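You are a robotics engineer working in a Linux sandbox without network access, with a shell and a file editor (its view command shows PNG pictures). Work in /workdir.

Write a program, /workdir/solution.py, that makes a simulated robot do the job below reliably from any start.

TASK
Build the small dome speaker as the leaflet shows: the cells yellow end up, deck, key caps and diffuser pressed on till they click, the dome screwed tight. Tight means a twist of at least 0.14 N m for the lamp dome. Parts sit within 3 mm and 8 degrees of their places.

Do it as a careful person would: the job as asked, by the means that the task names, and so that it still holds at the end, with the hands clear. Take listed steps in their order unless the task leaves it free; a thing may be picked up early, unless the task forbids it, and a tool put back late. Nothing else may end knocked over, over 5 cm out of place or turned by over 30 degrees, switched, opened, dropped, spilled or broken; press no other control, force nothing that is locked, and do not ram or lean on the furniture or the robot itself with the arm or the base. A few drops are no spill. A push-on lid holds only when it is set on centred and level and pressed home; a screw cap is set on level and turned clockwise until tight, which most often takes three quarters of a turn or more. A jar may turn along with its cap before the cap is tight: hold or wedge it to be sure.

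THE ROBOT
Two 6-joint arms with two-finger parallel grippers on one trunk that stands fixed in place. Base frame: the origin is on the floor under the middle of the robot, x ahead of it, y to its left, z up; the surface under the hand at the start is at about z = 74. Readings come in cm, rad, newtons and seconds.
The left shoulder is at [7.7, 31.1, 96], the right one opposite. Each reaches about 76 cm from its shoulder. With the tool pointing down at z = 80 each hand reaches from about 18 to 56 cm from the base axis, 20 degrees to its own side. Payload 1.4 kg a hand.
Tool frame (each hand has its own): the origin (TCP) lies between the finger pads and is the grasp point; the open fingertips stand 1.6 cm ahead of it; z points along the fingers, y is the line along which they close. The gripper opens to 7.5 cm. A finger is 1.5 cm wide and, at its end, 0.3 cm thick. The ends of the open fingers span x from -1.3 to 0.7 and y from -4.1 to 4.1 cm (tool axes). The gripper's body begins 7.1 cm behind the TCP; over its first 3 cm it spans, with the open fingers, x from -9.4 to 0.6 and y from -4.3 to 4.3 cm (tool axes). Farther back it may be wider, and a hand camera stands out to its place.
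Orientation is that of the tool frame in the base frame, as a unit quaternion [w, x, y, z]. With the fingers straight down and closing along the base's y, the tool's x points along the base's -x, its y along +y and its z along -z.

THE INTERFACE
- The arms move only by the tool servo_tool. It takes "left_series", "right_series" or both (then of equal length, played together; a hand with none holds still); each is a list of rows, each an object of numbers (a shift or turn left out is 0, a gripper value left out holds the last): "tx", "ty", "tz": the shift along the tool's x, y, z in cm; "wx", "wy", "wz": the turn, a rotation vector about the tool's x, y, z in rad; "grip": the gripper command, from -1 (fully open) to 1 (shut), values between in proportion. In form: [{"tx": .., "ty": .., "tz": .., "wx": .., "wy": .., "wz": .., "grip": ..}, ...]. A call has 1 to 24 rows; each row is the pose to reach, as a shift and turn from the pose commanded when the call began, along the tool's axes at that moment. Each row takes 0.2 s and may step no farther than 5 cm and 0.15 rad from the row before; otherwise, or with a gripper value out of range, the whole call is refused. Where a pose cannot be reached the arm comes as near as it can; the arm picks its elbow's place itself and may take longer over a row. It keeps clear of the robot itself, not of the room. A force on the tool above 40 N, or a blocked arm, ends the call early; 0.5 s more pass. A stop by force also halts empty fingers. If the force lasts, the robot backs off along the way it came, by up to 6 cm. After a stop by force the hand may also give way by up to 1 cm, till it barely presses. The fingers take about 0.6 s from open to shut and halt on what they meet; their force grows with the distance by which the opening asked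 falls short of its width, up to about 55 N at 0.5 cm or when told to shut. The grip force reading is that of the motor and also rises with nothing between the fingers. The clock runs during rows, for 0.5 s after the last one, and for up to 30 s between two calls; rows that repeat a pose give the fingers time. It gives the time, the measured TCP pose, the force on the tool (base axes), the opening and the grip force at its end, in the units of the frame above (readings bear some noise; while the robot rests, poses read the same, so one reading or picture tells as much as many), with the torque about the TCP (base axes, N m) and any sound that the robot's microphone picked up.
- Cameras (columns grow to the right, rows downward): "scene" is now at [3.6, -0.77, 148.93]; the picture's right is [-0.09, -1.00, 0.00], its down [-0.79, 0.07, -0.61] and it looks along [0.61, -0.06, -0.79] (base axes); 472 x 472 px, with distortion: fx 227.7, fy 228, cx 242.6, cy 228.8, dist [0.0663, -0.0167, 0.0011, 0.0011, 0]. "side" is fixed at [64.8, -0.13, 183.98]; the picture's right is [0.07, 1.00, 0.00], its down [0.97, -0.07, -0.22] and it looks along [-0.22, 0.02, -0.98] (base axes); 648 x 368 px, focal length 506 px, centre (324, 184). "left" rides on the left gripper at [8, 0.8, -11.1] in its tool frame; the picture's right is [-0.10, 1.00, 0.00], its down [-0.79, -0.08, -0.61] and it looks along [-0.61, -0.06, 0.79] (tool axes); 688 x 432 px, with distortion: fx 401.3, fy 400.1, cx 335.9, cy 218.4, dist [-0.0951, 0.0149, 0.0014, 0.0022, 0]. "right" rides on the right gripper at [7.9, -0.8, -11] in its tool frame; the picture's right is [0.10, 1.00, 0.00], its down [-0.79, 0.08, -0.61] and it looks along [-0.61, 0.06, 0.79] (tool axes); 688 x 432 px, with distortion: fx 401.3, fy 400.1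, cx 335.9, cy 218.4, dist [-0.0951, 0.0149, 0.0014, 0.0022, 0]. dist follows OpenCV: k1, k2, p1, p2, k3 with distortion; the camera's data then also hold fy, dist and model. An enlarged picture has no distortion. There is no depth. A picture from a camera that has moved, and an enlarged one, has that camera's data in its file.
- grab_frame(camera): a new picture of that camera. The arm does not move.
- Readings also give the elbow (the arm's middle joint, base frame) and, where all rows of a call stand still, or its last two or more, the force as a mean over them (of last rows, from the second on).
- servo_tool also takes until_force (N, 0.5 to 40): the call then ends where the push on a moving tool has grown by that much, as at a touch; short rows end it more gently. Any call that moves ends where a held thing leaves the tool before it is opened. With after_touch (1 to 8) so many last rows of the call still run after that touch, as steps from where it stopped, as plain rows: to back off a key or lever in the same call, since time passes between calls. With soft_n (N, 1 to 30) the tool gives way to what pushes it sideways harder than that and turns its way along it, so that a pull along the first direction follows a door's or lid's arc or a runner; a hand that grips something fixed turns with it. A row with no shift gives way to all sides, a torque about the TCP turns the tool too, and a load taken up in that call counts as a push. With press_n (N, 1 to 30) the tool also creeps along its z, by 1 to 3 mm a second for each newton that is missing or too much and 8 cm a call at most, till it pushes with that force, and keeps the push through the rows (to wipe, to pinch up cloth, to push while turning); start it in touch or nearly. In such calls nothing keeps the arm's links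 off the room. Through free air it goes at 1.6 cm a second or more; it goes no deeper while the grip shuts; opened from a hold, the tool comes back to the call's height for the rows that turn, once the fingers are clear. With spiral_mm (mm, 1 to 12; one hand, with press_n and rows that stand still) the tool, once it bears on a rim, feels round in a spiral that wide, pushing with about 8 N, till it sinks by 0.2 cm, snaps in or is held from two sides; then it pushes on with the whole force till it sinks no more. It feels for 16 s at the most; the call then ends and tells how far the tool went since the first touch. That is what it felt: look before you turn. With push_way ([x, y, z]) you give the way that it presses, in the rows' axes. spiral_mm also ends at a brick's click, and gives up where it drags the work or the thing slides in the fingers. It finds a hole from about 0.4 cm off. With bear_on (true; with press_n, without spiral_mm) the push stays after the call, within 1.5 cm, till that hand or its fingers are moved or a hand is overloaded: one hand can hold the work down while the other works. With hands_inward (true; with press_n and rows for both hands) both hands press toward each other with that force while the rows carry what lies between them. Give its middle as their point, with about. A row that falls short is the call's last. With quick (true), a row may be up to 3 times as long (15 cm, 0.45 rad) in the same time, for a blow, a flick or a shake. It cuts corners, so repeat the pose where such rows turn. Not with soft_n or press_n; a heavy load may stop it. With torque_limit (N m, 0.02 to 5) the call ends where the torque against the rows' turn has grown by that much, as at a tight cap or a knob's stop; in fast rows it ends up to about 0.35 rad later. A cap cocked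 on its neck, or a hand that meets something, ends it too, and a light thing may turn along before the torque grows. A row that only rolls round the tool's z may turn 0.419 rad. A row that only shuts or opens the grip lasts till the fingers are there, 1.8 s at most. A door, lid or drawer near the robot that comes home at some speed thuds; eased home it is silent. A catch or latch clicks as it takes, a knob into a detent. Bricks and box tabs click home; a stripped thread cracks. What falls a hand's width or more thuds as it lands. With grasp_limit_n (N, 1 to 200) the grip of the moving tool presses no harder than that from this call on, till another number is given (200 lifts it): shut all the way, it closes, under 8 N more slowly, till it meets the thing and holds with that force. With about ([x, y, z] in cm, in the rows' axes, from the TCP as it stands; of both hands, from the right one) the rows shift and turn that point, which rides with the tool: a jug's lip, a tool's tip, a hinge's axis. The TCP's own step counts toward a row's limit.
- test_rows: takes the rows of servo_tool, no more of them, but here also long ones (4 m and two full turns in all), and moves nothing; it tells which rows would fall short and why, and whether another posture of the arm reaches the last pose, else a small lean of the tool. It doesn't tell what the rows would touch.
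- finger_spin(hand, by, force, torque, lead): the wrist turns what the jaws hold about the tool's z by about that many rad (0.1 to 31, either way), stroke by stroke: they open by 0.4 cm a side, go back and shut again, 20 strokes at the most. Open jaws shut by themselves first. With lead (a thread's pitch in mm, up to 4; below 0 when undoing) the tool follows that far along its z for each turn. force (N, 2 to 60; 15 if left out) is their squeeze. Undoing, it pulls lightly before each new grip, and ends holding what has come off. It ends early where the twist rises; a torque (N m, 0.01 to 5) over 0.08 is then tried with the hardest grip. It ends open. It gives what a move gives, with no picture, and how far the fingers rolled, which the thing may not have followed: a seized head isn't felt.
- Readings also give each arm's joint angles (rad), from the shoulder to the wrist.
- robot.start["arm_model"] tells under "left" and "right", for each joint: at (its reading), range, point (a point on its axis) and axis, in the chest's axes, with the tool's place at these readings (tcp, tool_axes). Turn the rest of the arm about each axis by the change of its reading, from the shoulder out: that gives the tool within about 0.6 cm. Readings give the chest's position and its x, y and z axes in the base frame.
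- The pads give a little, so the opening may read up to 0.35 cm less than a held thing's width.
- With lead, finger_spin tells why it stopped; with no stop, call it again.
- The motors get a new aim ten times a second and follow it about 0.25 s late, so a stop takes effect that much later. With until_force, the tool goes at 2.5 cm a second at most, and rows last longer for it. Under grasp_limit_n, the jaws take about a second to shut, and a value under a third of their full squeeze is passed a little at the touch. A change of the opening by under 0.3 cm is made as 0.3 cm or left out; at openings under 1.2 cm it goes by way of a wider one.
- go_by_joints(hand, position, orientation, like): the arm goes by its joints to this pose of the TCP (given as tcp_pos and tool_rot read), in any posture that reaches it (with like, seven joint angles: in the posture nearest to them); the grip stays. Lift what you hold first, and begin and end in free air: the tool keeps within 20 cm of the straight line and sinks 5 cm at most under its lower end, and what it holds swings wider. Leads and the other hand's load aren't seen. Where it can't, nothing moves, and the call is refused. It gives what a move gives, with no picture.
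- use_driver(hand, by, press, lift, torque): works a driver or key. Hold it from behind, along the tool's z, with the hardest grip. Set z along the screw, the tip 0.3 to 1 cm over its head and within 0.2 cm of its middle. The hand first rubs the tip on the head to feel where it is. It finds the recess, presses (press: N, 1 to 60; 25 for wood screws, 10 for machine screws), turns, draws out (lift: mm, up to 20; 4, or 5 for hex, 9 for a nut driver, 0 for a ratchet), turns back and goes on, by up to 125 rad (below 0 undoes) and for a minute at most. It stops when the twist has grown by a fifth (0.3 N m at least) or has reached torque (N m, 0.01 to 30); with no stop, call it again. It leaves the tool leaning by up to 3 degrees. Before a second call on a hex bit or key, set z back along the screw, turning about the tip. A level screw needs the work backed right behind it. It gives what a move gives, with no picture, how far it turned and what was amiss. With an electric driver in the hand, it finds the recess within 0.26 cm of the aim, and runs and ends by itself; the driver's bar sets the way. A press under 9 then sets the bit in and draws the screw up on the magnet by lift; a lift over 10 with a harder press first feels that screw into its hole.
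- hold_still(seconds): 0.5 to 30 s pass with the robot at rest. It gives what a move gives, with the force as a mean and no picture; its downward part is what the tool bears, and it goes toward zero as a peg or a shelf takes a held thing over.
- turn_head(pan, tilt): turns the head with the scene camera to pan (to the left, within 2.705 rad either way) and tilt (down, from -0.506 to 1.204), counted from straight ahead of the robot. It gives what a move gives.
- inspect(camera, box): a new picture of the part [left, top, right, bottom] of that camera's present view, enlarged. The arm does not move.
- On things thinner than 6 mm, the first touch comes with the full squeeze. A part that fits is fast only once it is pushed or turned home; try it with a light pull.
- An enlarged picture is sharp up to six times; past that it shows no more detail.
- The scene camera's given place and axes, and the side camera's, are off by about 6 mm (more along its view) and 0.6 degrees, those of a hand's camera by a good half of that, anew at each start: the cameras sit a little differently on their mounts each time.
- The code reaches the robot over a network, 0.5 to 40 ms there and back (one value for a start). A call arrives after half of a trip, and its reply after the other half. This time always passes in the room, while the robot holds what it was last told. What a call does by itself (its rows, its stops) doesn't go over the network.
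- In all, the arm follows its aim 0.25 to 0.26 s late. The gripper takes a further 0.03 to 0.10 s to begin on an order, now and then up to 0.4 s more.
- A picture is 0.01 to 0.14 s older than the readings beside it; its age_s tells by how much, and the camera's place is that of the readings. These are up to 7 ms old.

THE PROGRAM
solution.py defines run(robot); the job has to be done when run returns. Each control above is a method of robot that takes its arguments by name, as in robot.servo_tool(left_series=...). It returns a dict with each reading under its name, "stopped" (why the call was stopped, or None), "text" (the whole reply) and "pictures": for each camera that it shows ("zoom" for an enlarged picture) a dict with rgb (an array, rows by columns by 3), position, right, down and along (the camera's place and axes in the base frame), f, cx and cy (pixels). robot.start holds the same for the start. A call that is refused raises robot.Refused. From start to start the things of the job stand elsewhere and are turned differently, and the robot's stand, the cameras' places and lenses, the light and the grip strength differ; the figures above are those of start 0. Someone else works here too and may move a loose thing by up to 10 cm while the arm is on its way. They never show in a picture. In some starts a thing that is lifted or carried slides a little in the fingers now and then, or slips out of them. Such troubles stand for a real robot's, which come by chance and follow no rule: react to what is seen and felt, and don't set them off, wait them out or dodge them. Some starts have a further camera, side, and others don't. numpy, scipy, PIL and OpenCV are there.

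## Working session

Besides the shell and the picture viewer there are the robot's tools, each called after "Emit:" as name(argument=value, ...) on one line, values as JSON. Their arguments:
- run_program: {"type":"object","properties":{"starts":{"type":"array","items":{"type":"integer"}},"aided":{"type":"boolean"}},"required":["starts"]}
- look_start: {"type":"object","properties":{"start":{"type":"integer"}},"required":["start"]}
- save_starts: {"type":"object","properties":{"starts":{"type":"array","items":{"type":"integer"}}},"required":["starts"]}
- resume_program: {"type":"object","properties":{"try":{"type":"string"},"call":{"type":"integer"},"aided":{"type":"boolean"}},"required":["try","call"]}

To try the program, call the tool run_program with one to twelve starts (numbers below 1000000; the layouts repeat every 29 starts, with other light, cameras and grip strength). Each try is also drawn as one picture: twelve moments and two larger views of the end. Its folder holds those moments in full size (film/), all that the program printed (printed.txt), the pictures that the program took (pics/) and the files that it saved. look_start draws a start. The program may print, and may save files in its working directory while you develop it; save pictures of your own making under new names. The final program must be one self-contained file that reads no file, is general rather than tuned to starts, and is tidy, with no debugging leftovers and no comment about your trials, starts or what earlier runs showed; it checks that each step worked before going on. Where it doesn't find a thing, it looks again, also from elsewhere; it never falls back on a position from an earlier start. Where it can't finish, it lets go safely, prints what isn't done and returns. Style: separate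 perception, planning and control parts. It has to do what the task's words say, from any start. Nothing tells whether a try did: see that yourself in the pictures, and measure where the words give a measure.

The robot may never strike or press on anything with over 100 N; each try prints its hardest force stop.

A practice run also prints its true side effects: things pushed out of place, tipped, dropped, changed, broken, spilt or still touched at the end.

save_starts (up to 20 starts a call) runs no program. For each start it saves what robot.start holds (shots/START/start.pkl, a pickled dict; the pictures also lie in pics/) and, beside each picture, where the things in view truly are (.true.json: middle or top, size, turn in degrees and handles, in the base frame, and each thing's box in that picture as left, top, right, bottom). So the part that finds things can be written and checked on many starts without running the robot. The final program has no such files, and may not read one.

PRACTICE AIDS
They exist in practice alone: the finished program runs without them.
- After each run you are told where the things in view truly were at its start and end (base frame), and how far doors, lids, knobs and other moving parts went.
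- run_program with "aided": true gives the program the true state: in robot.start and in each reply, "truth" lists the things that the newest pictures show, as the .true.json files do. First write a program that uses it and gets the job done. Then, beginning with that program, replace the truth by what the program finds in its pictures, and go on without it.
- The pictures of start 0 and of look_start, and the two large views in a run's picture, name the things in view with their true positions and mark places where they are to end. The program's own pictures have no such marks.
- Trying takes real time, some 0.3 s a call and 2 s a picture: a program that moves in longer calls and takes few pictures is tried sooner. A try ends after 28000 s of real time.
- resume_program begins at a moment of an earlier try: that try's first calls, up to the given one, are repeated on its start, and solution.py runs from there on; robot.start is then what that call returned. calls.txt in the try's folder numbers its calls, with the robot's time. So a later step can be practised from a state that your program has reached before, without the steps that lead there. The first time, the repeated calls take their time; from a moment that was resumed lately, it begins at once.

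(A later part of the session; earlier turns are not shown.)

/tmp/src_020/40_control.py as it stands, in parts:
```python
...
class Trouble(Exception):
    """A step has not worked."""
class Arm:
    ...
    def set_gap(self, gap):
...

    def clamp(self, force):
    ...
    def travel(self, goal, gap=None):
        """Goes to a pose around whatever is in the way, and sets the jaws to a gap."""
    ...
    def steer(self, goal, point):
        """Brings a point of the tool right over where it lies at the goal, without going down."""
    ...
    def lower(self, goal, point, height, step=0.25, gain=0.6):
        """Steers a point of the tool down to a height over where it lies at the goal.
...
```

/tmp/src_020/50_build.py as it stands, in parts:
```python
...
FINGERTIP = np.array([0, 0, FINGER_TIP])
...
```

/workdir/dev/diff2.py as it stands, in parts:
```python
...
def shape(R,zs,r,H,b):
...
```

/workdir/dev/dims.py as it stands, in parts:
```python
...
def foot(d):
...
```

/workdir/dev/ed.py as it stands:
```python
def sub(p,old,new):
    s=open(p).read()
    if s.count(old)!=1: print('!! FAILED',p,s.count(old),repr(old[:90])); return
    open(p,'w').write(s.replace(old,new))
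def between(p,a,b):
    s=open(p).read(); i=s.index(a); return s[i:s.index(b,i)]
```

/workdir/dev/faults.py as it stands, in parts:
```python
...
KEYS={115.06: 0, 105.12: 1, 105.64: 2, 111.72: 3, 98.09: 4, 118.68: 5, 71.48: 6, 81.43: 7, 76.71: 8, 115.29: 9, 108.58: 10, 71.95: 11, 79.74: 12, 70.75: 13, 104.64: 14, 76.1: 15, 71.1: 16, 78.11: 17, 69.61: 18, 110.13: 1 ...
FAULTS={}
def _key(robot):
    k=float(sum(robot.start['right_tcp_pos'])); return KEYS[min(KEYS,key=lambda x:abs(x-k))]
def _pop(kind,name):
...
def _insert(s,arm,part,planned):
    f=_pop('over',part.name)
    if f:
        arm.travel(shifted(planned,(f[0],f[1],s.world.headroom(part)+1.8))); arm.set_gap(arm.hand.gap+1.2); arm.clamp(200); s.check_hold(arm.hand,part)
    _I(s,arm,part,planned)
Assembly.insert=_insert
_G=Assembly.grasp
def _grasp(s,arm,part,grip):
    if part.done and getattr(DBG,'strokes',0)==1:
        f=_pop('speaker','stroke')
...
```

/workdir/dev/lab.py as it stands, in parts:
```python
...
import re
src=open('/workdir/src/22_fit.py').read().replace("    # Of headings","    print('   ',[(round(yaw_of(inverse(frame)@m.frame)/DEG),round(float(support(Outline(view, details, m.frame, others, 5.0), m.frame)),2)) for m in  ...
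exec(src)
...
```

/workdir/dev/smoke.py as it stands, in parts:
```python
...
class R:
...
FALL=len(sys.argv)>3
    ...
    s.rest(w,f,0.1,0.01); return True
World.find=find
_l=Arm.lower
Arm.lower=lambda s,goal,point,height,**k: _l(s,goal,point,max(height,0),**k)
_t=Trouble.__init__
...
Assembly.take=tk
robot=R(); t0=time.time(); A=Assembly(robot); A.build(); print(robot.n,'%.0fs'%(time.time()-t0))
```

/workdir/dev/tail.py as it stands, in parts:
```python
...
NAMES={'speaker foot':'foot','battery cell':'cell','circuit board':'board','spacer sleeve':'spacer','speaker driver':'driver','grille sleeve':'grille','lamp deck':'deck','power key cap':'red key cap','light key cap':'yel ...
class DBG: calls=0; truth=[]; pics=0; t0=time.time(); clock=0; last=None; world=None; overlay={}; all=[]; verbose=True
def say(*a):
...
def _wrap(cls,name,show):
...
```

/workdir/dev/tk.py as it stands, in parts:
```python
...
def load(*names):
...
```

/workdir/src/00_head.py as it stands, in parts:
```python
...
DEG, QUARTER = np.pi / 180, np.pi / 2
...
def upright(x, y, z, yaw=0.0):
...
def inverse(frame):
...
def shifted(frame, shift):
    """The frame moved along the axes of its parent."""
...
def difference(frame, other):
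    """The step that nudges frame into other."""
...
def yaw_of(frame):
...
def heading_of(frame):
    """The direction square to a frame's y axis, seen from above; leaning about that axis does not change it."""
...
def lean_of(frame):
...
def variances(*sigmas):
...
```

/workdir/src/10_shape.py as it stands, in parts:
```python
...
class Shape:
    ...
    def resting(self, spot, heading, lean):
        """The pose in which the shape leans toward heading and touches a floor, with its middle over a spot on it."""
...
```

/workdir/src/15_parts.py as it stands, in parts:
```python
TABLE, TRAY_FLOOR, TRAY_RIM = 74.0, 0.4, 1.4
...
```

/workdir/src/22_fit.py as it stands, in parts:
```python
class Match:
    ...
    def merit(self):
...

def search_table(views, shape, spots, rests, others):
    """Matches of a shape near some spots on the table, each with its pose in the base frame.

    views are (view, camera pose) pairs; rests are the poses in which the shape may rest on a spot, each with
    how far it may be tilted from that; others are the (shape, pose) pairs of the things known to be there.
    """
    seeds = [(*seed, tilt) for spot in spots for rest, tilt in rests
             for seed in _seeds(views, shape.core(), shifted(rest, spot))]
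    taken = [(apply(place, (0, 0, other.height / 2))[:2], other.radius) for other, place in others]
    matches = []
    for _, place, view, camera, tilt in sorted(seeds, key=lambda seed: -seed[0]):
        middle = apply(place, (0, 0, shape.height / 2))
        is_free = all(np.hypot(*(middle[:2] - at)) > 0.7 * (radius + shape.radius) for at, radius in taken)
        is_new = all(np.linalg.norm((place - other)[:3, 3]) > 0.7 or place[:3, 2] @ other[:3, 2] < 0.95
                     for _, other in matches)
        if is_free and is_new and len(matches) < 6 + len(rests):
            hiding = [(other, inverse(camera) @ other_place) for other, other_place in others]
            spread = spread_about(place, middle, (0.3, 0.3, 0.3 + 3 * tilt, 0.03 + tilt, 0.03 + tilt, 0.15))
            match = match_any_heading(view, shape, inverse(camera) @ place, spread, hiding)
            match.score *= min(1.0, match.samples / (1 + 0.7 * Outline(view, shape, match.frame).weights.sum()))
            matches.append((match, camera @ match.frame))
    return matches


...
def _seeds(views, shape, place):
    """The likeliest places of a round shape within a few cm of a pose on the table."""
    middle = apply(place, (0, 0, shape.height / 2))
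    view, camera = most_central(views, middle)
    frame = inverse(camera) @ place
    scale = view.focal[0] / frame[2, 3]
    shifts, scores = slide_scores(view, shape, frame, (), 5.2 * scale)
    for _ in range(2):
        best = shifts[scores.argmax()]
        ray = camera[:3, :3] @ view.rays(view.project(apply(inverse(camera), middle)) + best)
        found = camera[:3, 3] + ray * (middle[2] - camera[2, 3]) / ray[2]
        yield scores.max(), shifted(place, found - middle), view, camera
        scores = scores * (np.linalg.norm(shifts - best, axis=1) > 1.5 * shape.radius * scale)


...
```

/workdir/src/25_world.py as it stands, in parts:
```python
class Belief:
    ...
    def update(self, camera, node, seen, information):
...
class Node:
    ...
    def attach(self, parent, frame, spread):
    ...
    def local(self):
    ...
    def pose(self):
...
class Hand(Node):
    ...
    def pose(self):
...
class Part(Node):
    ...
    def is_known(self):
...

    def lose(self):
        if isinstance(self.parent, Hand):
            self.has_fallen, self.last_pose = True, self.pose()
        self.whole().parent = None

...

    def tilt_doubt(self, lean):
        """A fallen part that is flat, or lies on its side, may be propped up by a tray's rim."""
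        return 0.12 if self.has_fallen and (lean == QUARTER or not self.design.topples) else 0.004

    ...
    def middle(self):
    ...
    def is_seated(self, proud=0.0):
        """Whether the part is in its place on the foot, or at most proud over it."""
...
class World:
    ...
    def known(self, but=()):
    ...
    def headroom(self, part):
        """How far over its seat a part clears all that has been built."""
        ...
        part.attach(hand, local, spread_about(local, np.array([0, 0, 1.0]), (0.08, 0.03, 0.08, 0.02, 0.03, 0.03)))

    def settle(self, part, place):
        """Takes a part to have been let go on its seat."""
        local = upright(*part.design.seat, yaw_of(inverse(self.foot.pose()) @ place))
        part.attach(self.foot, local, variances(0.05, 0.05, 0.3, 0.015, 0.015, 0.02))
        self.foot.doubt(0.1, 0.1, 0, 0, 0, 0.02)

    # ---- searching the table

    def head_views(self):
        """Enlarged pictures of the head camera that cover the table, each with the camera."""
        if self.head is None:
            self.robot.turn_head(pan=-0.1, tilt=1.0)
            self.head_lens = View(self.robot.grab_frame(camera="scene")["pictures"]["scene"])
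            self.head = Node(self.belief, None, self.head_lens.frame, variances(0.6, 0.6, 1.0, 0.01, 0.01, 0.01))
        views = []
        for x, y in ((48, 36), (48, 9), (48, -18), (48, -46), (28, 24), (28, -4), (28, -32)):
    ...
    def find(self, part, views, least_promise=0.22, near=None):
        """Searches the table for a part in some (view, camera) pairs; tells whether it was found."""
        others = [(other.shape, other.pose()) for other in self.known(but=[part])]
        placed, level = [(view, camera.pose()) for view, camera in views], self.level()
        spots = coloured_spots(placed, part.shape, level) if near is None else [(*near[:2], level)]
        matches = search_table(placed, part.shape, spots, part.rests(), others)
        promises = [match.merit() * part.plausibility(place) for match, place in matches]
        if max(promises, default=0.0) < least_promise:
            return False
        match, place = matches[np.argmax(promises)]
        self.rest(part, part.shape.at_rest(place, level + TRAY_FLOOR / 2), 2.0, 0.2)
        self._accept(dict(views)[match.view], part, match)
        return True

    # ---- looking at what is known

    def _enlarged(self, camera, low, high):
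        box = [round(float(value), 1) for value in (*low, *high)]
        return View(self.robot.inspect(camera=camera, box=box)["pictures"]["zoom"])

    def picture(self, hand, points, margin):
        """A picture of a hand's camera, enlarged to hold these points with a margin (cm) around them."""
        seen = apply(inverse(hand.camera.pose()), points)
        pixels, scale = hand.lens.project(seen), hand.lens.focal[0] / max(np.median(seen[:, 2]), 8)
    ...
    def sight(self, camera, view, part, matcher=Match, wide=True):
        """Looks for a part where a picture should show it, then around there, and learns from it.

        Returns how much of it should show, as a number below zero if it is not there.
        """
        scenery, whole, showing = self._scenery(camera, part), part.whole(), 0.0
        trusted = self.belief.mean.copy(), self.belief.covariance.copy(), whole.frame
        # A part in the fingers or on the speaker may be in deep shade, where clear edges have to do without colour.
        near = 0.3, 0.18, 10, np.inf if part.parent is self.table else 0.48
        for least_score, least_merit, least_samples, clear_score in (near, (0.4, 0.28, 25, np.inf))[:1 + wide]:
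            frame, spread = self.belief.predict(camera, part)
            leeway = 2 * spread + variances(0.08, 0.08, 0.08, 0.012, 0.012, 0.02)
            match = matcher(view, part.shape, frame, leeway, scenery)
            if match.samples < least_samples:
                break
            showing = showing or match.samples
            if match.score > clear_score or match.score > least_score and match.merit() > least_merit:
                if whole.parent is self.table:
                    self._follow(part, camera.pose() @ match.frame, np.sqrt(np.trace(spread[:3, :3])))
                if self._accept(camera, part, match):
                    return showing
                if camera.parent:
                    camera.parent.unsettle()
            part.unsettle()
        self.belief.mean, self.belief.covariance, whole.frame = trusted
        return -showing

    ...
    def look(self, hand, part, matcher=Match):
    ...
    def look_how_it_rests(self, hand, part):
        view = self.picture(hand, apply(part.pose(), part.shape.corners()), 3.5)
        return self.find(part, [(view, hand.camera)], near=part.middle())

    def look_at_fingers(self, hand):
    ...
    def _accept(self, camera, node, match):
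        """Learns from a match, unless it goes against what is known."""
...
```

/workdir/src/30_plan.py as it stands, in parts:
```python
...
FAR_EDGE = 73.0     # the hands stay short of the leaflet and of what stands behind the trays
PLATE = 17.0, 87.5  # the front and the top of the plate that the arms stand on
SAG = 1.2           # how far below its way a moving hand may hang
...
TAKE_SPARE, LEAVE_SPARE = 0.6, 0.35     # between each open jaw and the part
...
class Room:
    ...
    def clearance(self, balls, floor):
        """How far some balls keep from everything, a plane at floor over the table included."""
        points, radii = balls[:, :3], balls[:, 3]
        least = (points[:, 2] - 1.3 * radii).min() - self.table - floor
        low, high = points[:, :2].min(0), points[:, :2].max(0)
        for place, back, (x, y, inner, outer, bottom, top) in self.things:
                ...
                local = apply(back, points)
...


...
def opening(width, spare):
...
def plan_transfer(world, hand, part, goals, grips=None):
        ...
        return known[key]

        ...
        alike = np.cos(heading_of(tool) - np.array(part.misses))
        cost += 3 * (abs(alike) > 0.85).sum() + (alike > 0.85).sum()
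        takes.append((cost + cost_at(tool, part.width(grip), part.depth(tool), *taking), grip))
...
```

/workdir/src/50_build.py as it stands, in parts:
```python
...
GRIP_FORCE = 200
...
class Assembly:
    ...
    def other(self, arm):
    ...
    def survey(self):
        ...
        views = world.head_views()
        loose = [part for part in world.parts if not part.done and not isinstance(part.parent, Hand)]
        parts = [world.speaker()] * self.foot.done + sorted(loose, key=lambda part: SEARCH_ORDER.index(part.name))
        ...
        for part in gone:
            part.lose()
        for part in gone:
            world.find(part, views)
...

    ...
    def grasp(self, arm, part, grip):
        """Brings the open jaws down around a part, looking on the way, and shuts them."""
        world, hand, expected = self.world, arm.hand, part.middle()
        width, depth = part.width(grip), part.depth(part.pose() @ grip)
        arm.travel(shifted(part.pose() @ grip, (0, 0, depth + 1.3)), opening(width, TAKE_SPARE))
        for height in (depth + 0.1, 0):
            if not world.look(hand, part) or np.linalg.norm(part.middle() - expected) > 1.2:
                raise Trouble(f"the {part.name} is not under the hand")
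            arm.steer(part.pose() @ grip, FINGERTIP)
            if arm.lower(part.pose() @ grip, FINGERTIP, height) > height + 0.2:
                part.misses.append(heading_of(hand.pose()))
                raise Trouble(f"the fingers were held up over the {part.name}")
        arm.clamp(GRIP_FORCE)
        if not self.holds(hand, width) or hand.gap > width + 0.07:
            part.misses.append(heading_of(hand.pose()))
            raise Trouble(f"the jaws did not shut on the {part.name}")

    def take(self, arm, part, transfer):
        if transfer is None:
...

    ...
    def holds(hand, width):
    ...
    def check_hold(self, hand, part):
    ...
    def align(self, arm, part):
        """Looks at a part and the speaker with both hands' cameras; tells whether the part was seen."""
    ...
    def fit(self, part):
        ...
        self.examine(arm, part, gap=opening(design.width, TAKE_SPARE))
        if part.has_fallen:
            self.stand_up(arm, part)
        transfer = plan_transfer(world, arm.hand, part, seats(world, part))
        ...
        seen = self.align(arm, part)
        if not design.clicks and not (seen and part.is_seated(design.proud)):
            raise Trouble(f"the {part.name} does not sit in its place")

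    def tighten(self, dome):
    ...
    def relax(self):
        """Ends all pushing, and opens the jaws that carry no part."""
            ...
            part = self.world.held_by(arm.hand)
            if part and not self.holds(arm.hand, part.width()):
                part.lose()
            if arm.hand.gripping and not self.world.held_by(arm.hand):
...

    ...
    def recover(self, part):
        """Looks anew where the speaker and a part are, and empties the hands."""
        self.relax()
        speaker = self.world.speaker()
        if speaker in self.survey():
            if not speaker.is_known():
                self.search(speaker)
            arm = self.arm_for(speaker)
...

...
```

```bash
cd /workdir; sed -n 111,120p runs/022_start9/log.txt | cut -c1-250; awk '$1>=228 && $1<=237' runs/022_start9/steps.txt | cut -c1-200; ls runs/022_start9/ | grep -E "ov_02(1|2|3)"; python3 dev/mont.py -c 2 -o /tmp/m.png $(ls runs/022_start9/ov_022[3-9]* runs/022_start9/ov_023[0-5]*) $(ls runs/022_start9/ov_025[01]* 2>/dev/null | head -2)
```

```text
[219 270s] find cell True [29.36 19.7  75.97] -49 [ 0. -0. -1.] [([30.2, 18.4, 75.7], 180), ([51.5, 15.7, 76.1], 0)]
[220 270s]   sight p48 l cell OK sc 0.47 n 165 col 0.56 sur 2 d [-0.03  0.01  0.06] [ 0.4 -1.  -0. ] err [-0.85  1.32  0.24]  lean 179.9/180
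[220 270s] righting cell ('[30.12 19.72 76.88] h-0 t-39', '[28.69 19.29 76.27] h67 t40', 100.91644435944434)
[224 281s] travel l [30.12 19.72 80.17] h-0 t-39 miss [-0.09 -0.1   0.31] gap 2.96
[225 281s]   sight p49 l cell OK sc 0.38 n 145 col 0.45 sur 8 d [ 0.06 -0.06 -0.1 ] [1.9 1.4 0.7] err [-0.85  1.25  0.31]  lean 179.9/180
[229 284s] lower l to 2.09 left 2.04 miss [0.   0.04 2.04] [ 0.04  0.17 -0.23] F [-1.2 -0.4  0.3]
[230 284s]   sight p50 l cell OK sc 0.59 n 147 col 0.38 sur 3 d [-0.01 -0.02  0.08] [1.1 0.8 0.4] err [-0.84  1.23  0.28]  lean 179.8/180
[236 290s] lower l to 0.00 left 0.42 miss [0.06 0.03 0.42] [0.08 0.11 0.23] F [-2.   0.2  3.2]
[236 290s] TROUBLE the fingers were held up over the cell
[241 296s] travel l [25. 45. 98.] h34 t-0 miss [0.04 0.15 0.09] gap 2.96
228 l 1 read [30.41 18.26 78.33] lag [-0.01  0.02  0.13] [-0.2  0.3 -0.5] F [-0.9 -0.6  0.5] T [ 0.02  0.   -0.05] gap 2.96
229 l 1 read [30.4  18.25 78.05] lag [-0.02  0.03  0.07] [-0.18  0.4  -0.64] F [-1.2 -0.4  0.3] T [ 0.03 -0.03  0.03] gap 2.96
231 l 2 read [30.57 18.16 77.3 ] lag [ 0.15 -0.    0.14] [ 0.07 -0.3  -0.45] F [-2.8  0.6  1.8] T [ 0.01  0.   -0.01] gap 2.96
232 l 2 read [30.42 18.14 76.74] lag [ 0.11 -0.02  0.11] [ 0.12 -0.19 -0.66] F [ 2.5  0.1 -0.8] T [ 0.01  0.06 -0.03] gap 2.96
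233 l 1 read [30.46 18.19 76.44] lag [0.19 0.05 0.11] [ 0.23 -0.17 -0.38] F [ 4.2 -0.4 -0.2] T [ 0.   -0.04 -0.03] gap 2.96
234 l 1 read [30.44 18.18 76.41] lag [0.24 0.08 0.33] [ 0.35 -0.2  -0.27] F [ 1.4 -0.4  2.1] T [-0.07 -0.25  0.04] gap 2.96
235 l 1 read [30.39 18.14 76.4 ] lag [0.24 0.08 0.57] [ 0.44 -0.08 -0.06] F [-3.5  1.3  3.6] T [-0.13 -0.31 -0.03] gap 2.96
236 l 1 read [30.41 18.14 76.41] lag [0.28 0.1  0.83] [ 0.44 -0.01  0.06] F [-2.   0.2  3.2] T [-0.13 -0.42  0.04] gap 2.94
237 l 1 read [30.5  18.2  76.47] lag [0.09 0.06 0.06] [ 0.29 -0.05 -0.15] F [-0.3  1.2  0.4] T [0.01 0.01 0.02] gap 2.96
ov_0215_46.jpg
ov_0220_48.jpg
ov_0225_49.jpg
ov_0230_50.jpg
```

View /tmp/m.png

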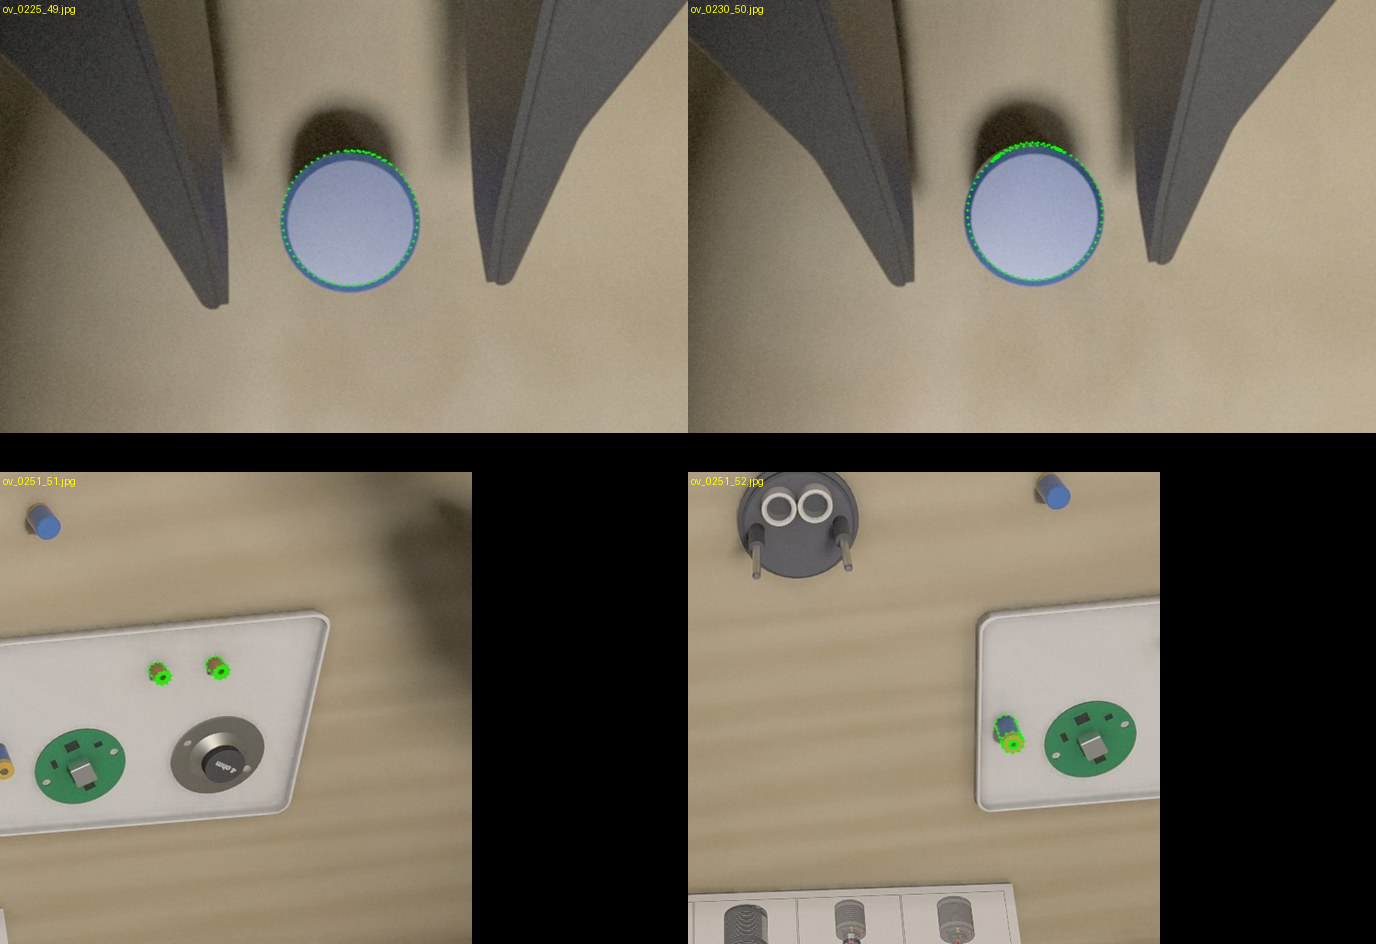

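```bash
cd /workdir; cat > /tmp/e1.py <<'EOF'
exec(open('dev/ed.py').read())
F,W,P,B='src/22_fit.py','src/25_world.py','src/30_plan.py','src/50_build.py'
sub(F,between(F,'def search_table(','    seeds = '),'''def search_near(views, shape, spots, rests, others, keep_off=True):
    """Matches of a shape near some spots, each with its pose in the base frame.

    views are (view, camera pose) pairs; rests are the poses in which the shape may rest on a spot, each with
    how far it may be tilted from that; others are the (shape, pose) pairs of the things known to be there.
    """
''')
sub(F,"for other, place in others]\n    matches","for other, place in others if keep_off]\n    matches")
sub(F,"within a few cm of a pose on the table.","within a few cm of a pose, at the same height.")
sub(W,"matches = search_table(","matches = search_near(")
sub(W,'''    def lose(self):
''','''    def is_astray(self):
        """Whether the part lies on the speaker without having been fitted."""
        return isinstance(self.parent, Part) and not self.done

    def lose(self):
''')
sub(W,'''    def tilt_doubt(self, lean):''','''    def perches(self, yaw):
        """Like rests, for a part that has fallen on its seat and may have caught on the way."""
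        tilted = product(np.arange(0, 360, 30) * DEG, np.array([30, 60, 90]) * DEG) if self.design.topples else ()
        return ([(upright(0, 0, share * self.design.entry, yaw), 0.1) for share in (0, 0.5, 1)]
                + [(self.shape.resting((0, 0, 0.4), heading, lean), 0.2) for heading, lean in tilted])

    def tilt_doubt(self, lean):''')
sub(W,'''    # ---- searching the table
''','''    def drop(self, part):
        """Takes a part to have slipped from a hand: onto its seat if it was over that, else anywhere."""
        part.lose()
        if self.foot.done and self.foot.is_known() and np.hypot(*(part.last_pose - self.foot.pose())[:2, 3]) < 6:
            self.settle(part, part.last_pose)

    # ---- searching
''')
sub(W,'''    # ---- looking at what is known
''','''    def find_on_speaker(self, part, view, camera):
        others, seat = [(other.shape, other.pose()) for other in self.known(but=[part])], self.seat(part)
        matches = search_near([(view, camera.pose())], part.shape, [seat[:3, 3]], part.perches(yaw_of(seat)),
                              others, keep_off=False)
        match, place = max(matches, key=lambda entry: entry[0].merit())
        part.lean = round(lean_of(place) / QUARTER) * QUARTER
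        part.attach(self.foot, inverse(self.foot.pose()) @ place, variances(1, 1, 1, 0.2, 0.2, 0.2))
        return match.merit() > 0.3 and self._accept(camera, part, match)

    # ---- looking at what is known
''')
sub(W,'''3.5)
        return self.find(part, [(view''','''3.5)
        if part.is_astray():
            return self.find_on_speaker(part, view, hand.camera)
        return self.find(part, [(view''')
sub(W,'''        # A part in the fingers or on the speaker may be in deep shade, where clear edges have to do without colour.
        near = 0.3, 0.18, 10, np.inf if part.parent is self.table else 0.48
''','''        # A part at the fingers or on the speaker may be in deep shade, where clear edges have to do without colour.
        is_lit = part.parent is self.table and np.linalg.norm(part.middle() - camera.pose()[:3, 3]) > 18
        near = 0.3, 0.18, 10, np.inf if is_lit else 0.48
''')
sub(P,'''PLATE = 17.0''','''TRAYS = 33.0        # ahead of this the gripper's body keeps over the rims of the trays
PLATE = 17.0''')
sub(P,'''        least = (points[:, 2] - 1.3 * radii).min() - self.table - floor
''','''        floors = np.where((radii > 0) & (points[:, 0] > TRAYS), TRAY_RIM + 1, floor)
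        least = (points[:, 2] - 1.3 * radii - floors).min() - self.table
''')
sub(P,"cost += 3 * (abs(alike) > 0.85).sum() + (alike > 0.85).sum()","cost += 3 * (abs(alike) > 0.85).sum() + (alike > 0.85).sum() + 30 * tool[2, 1] ** 2")
sub(B,between(B,"        world, hand, expected = self.world, arm.hand, part.middle()","    def take(self, arm"),'''        world, hand, expected = self.world, arm.hand, part.middle()
        width, depth = part.width(grip), part.depth(part.pose() @ grip)
        part.misses.append(heading_of(part.pose() @ grip))
        arm.travel(shifted(part.pose() @ grip, (0, 0, depth + 1.3)), opening(width, TAKE_SPARE))
        for height in (depth + 0.1, 0):
            if not world.look(hand, part) or np.linalg.norm(part.middle() - expected) > 1.2:
                raise Trouble(f"the {part.name} is not under the hand")
            arm.steer(part.pose() @ grip, FINGERTIP)
            if arm.lower(part.pose() @ grip, FINGERTIP, height) > height + 0.2:
                raise Trouble(f"the fingers were held up over the {part.name}")
        arm.clamp(GRIP_FORCE)
        if not self.holds(hand, width) or hand.gap > width + 0.07:
            raise Trouble(f"the jaws did not shut on the {part.name}")
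        part.misses.pop()

''')
sub(B,'''            part.lose()
            raise Trouble(f"the {part.name} slipped''','''            self.world.drop(part)
            raise Trouble(f"the {part.name} slipped''')
sub(B,'''not self.holds(arm.hand, part.width()):
                part.lose()''','''not self.holds(arm.hand, part.width()):
                self.world.drop(part)''')
sub(B,'''        if part.has_fallen:
            self.stand_up''','''        if part.is_astray() and self.align(arm, part) and part.is_seated(design.proud) and not design.clicks:
            return
        if part.has_fallen:
            self.stand_up''')
sub(B,'''part.is_seated(design.proud)):
            raise Trouble(f"the {part.name} does not sit''','''part.is_seated(design.proud)):
            part.has_fallen = True
            raise Trouble(f"the {part.name} does not sit''')
sub(B,'''        self.relax()
        speaker = self.world.speaker()
''','''        self.relax()
        if part.is_astray() and part.has_fallen:
            return
        speaker = self.world.speaker()
''')
EOF
python3 /tmp/e1.py; sed -i 's/search_table/search_near/g' dev/*.py; grep -n "misses" src/*.py; cat >> dev/tail.py <<'EOF'
_wrap(World,'find_on_speaker',lambda s,r,part,view,camera: (say('onspeaker p%d'%view.serial,part.name,r,'merit %.2f'%max(m.merit() for m in DBG.all if m.view is view),part.middle(),part.pose()[:3,2],'local',difference(pose(part.design.seat),part.local())[:3],[(t['centre'],t['tilt']) for t in DBG.truth if NAMES.get(t['name'])==part.name]),pickle.dump((view.serial,part.name,camera.pose(),s.seat(part),[(o.name,o.pose()) for o in s.known(but=[part])]),open('onsp_%d.pkl'%view.serial,'wb'))))
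EOF
python3 - <<'EOF'
import re
s=open('/workdir/dev/smoke.py').read()
s=s.replace("World.find=find\n","World.find=find\nWorld.find_on_speaker=lambda s,part,v,c: rnd.random()>0.5\n")
s=s.replace("robot=R();","""_ins=Assembly.insert
def ins(s,arm,part,planned):
    if FALL and not getattr(part,'over',0):
        part.over=1; arm.travel(shifted(planned,(0,0,s.world.headroom(part)+1.8))); arm.set_gap(0.05); s.check_hold(arm.hand,part)
    _ins(s,arm,part,planned)
Assembly.insert=ins
robot=R();""")
open('/workdir/dev/smoke.py','w').write(s)
EOF
(timeout 500 python3 dev/smoke.py 3 0 fall > /tmp/s1.txt 2>&1 & timeout 500 python3 dev/smoke.py 4 0.03 > /tmp/s2.txt 2>&1; wait); tail -40 /tmp/s1.txt; tail /tmp/s2.txt
```

```text
src/25_world.py:149:        self.misses = []            # the headings of the grips that have failed on it
src/30_plan.py:158:        alike = np.cos(heading_of(tool) - np.array(part.misses))
src/50_build.py:110:        part.misses.append(heading_of(part.pose() @ grip))
src/50_build.py:121:        part.misses.pop()
src/50_build.py:157:        part.misses.clear()
  T 68 the cell slipped out of the fingers
fell cell 3.141592653589793
  T 99 the cell slipped out of the fingers
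  T 104 the cell is not where it was
  T 173 the cell slipped out of the fingers
fell cell 1.5707963267948966
  T 204 the cell slipped out of the fingers
  T 212 the cell is not where it was
  T 289 the board slipped out of the fingers
  T 311 the spacer slipped out of the fingers
fell spacer 1.5707963267948966
  T 342 the spacer slipped out of the fingers
  T 366 the spacer slipped out of the fingers
fell spacer 1.5707963267948966
  T 397 the spacer slipped out of the fingers
  T 405 the spacer is not where it was
  T 476 the driver slipped out of the fingers
  T 509 the grille slipped out of the fingers
  T 540 the deck slipped out of the fingers
  T 549 the deck is not where it was
  T 610 the red key cap slipped out of the fingers
fell red key cap 1.5707963267948966
  T 700 the red key cap slipped out of the fingers
  T 758 the yellow key cap slipped out of the fingers
fell yellow key cap 1.5707963267948966
  T 846 the yellow key cap slipped out of the fingers
  T 901 the diffuser slipped out of the fingers
fell diffuser 1.5707963267948966
  T 933 the diffuser slipped out of the fingers
  T 996 the dome slipped out of the fingers
fell dome 1.5707963267948966
  T 1030 the dome slipped out of the fingers
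The speaker is built.
1076 80s
  T 74 the speaker is not where it was
  T 85 the speaker is not where it was
  T 95 the speaker is not where it was
The speaker is built.
637 36s
```

```bash
cd /workdir; cat > /tmp/e2.py <<'EOF'
exec(open('dev/ed.py').read())
B='src/50_build.py'
sub(B,"if not part.done and not isinstance(part.parent, Hand)]","if not part.done and part.parent in (None, world.table)]")
sub('dev/faults.py',"""        arm.travel(shifted(planned,(f[0],f[1],s.world.headroom(part)+1.8))); arm.set_gap""","""        arm.travel(shifted(planned,(f[0],f[1],s.world.headroom(part)+1.8)))
        if len(f)>2:
            s.align(arm,part); seat=s.world.seat(part)
            if not part.design.keyed: seat=seat@upright(0,0,0,yaw_of(inverse(seat)@planned@part.local()))
            g=shifted(seat@inverse(part.local()),(f[0],f[1],0)); arm.steer(g,part.local()[:3,3]); arm.lower(g,part.local()[:3,3],f[2])
        arm.set_gap""")
sub('dev/faults.py',"return KEYS[min(KEYS,key=lambda x:abs(x-k))]","x=min(KEYS,key=lambda x:abs(x-k)); return KEYS[x] if abs(x-k)<0.015 else None")
EOF
python3 /tmp/e2.py; cat > dev/f1.py <<'EOF'
FAULTS.update({
 0:[('over','cell',0.01,0,4.5),('over','board',0.01,0),('over','driver',0.2,0.1),('over','red key cap',0.01,0,1.3)],
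 2:[('over','cell',0.4,0.2,3),('over','spacer',0.3,0),('over','deck',0.01,0),('over','dome',0.01,0)],
 6:[('over','cell',0.01,0,2),('over','grille',0.01,0),('over','diffuser',0.01,0)],
 13:[('over','board',0.3,0.2),('over','red key cap',0.01,0),('over','dome',0.3,0.3)],
 5:[('over','spacer',0.01,0,5.5),('over','driver',0.01,0),('over','yellow key cap',0.3,0)],
 9:[('over','cell',0.01,0),('over','grille',0.01,0,4),('over','diffuser',0.3,0.2)],
 14:[('over','board',0.01,0,5.6),('over','spacer',1.0,1.0),('over','deck',0.3,0.2)],
 15:[('over','driver',0.01,0,3.8),('over','red key cap',0.8,0.5),('over','diffuser',1.0,0.5)],
 16:[('over','cell',0.01,0,6.5),('over','grille',0.3,0.2),('over','yellow key cap',0.01,0),('over','dome',0.01,0,1.7)],
 17:[('over','spacer',0.01,0),('over','diffuser',0.01,0),('over','dome',1.5,1.0)],
 18:[('over','board',0.01,0),('over','driver',0.01,0),('over','grille',0.01,0),('over','deck',0.01,0),('over','dome',0.01,0)],
 19:[('over','cell',1.5,1.5),('over','driver',1.5,1.0),('over','yellow key cap',0.01,0,1.2)],
})
EOF
./mk.sh dev/tail.py dev/faults.py dev/f1.py; python3 - <<'EOF'
import pickle
for s in (0,2,6,13): print(sum(pickle.load(open(f'/workdir/shots/{s}/start.pkl','rb'))['right_tcp_pos']))
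EOF
cp -r src dev/bak/src_023
```

```text
2397 solution.py
115.06
105.63999999999999
71.47999999999999
70.75
```

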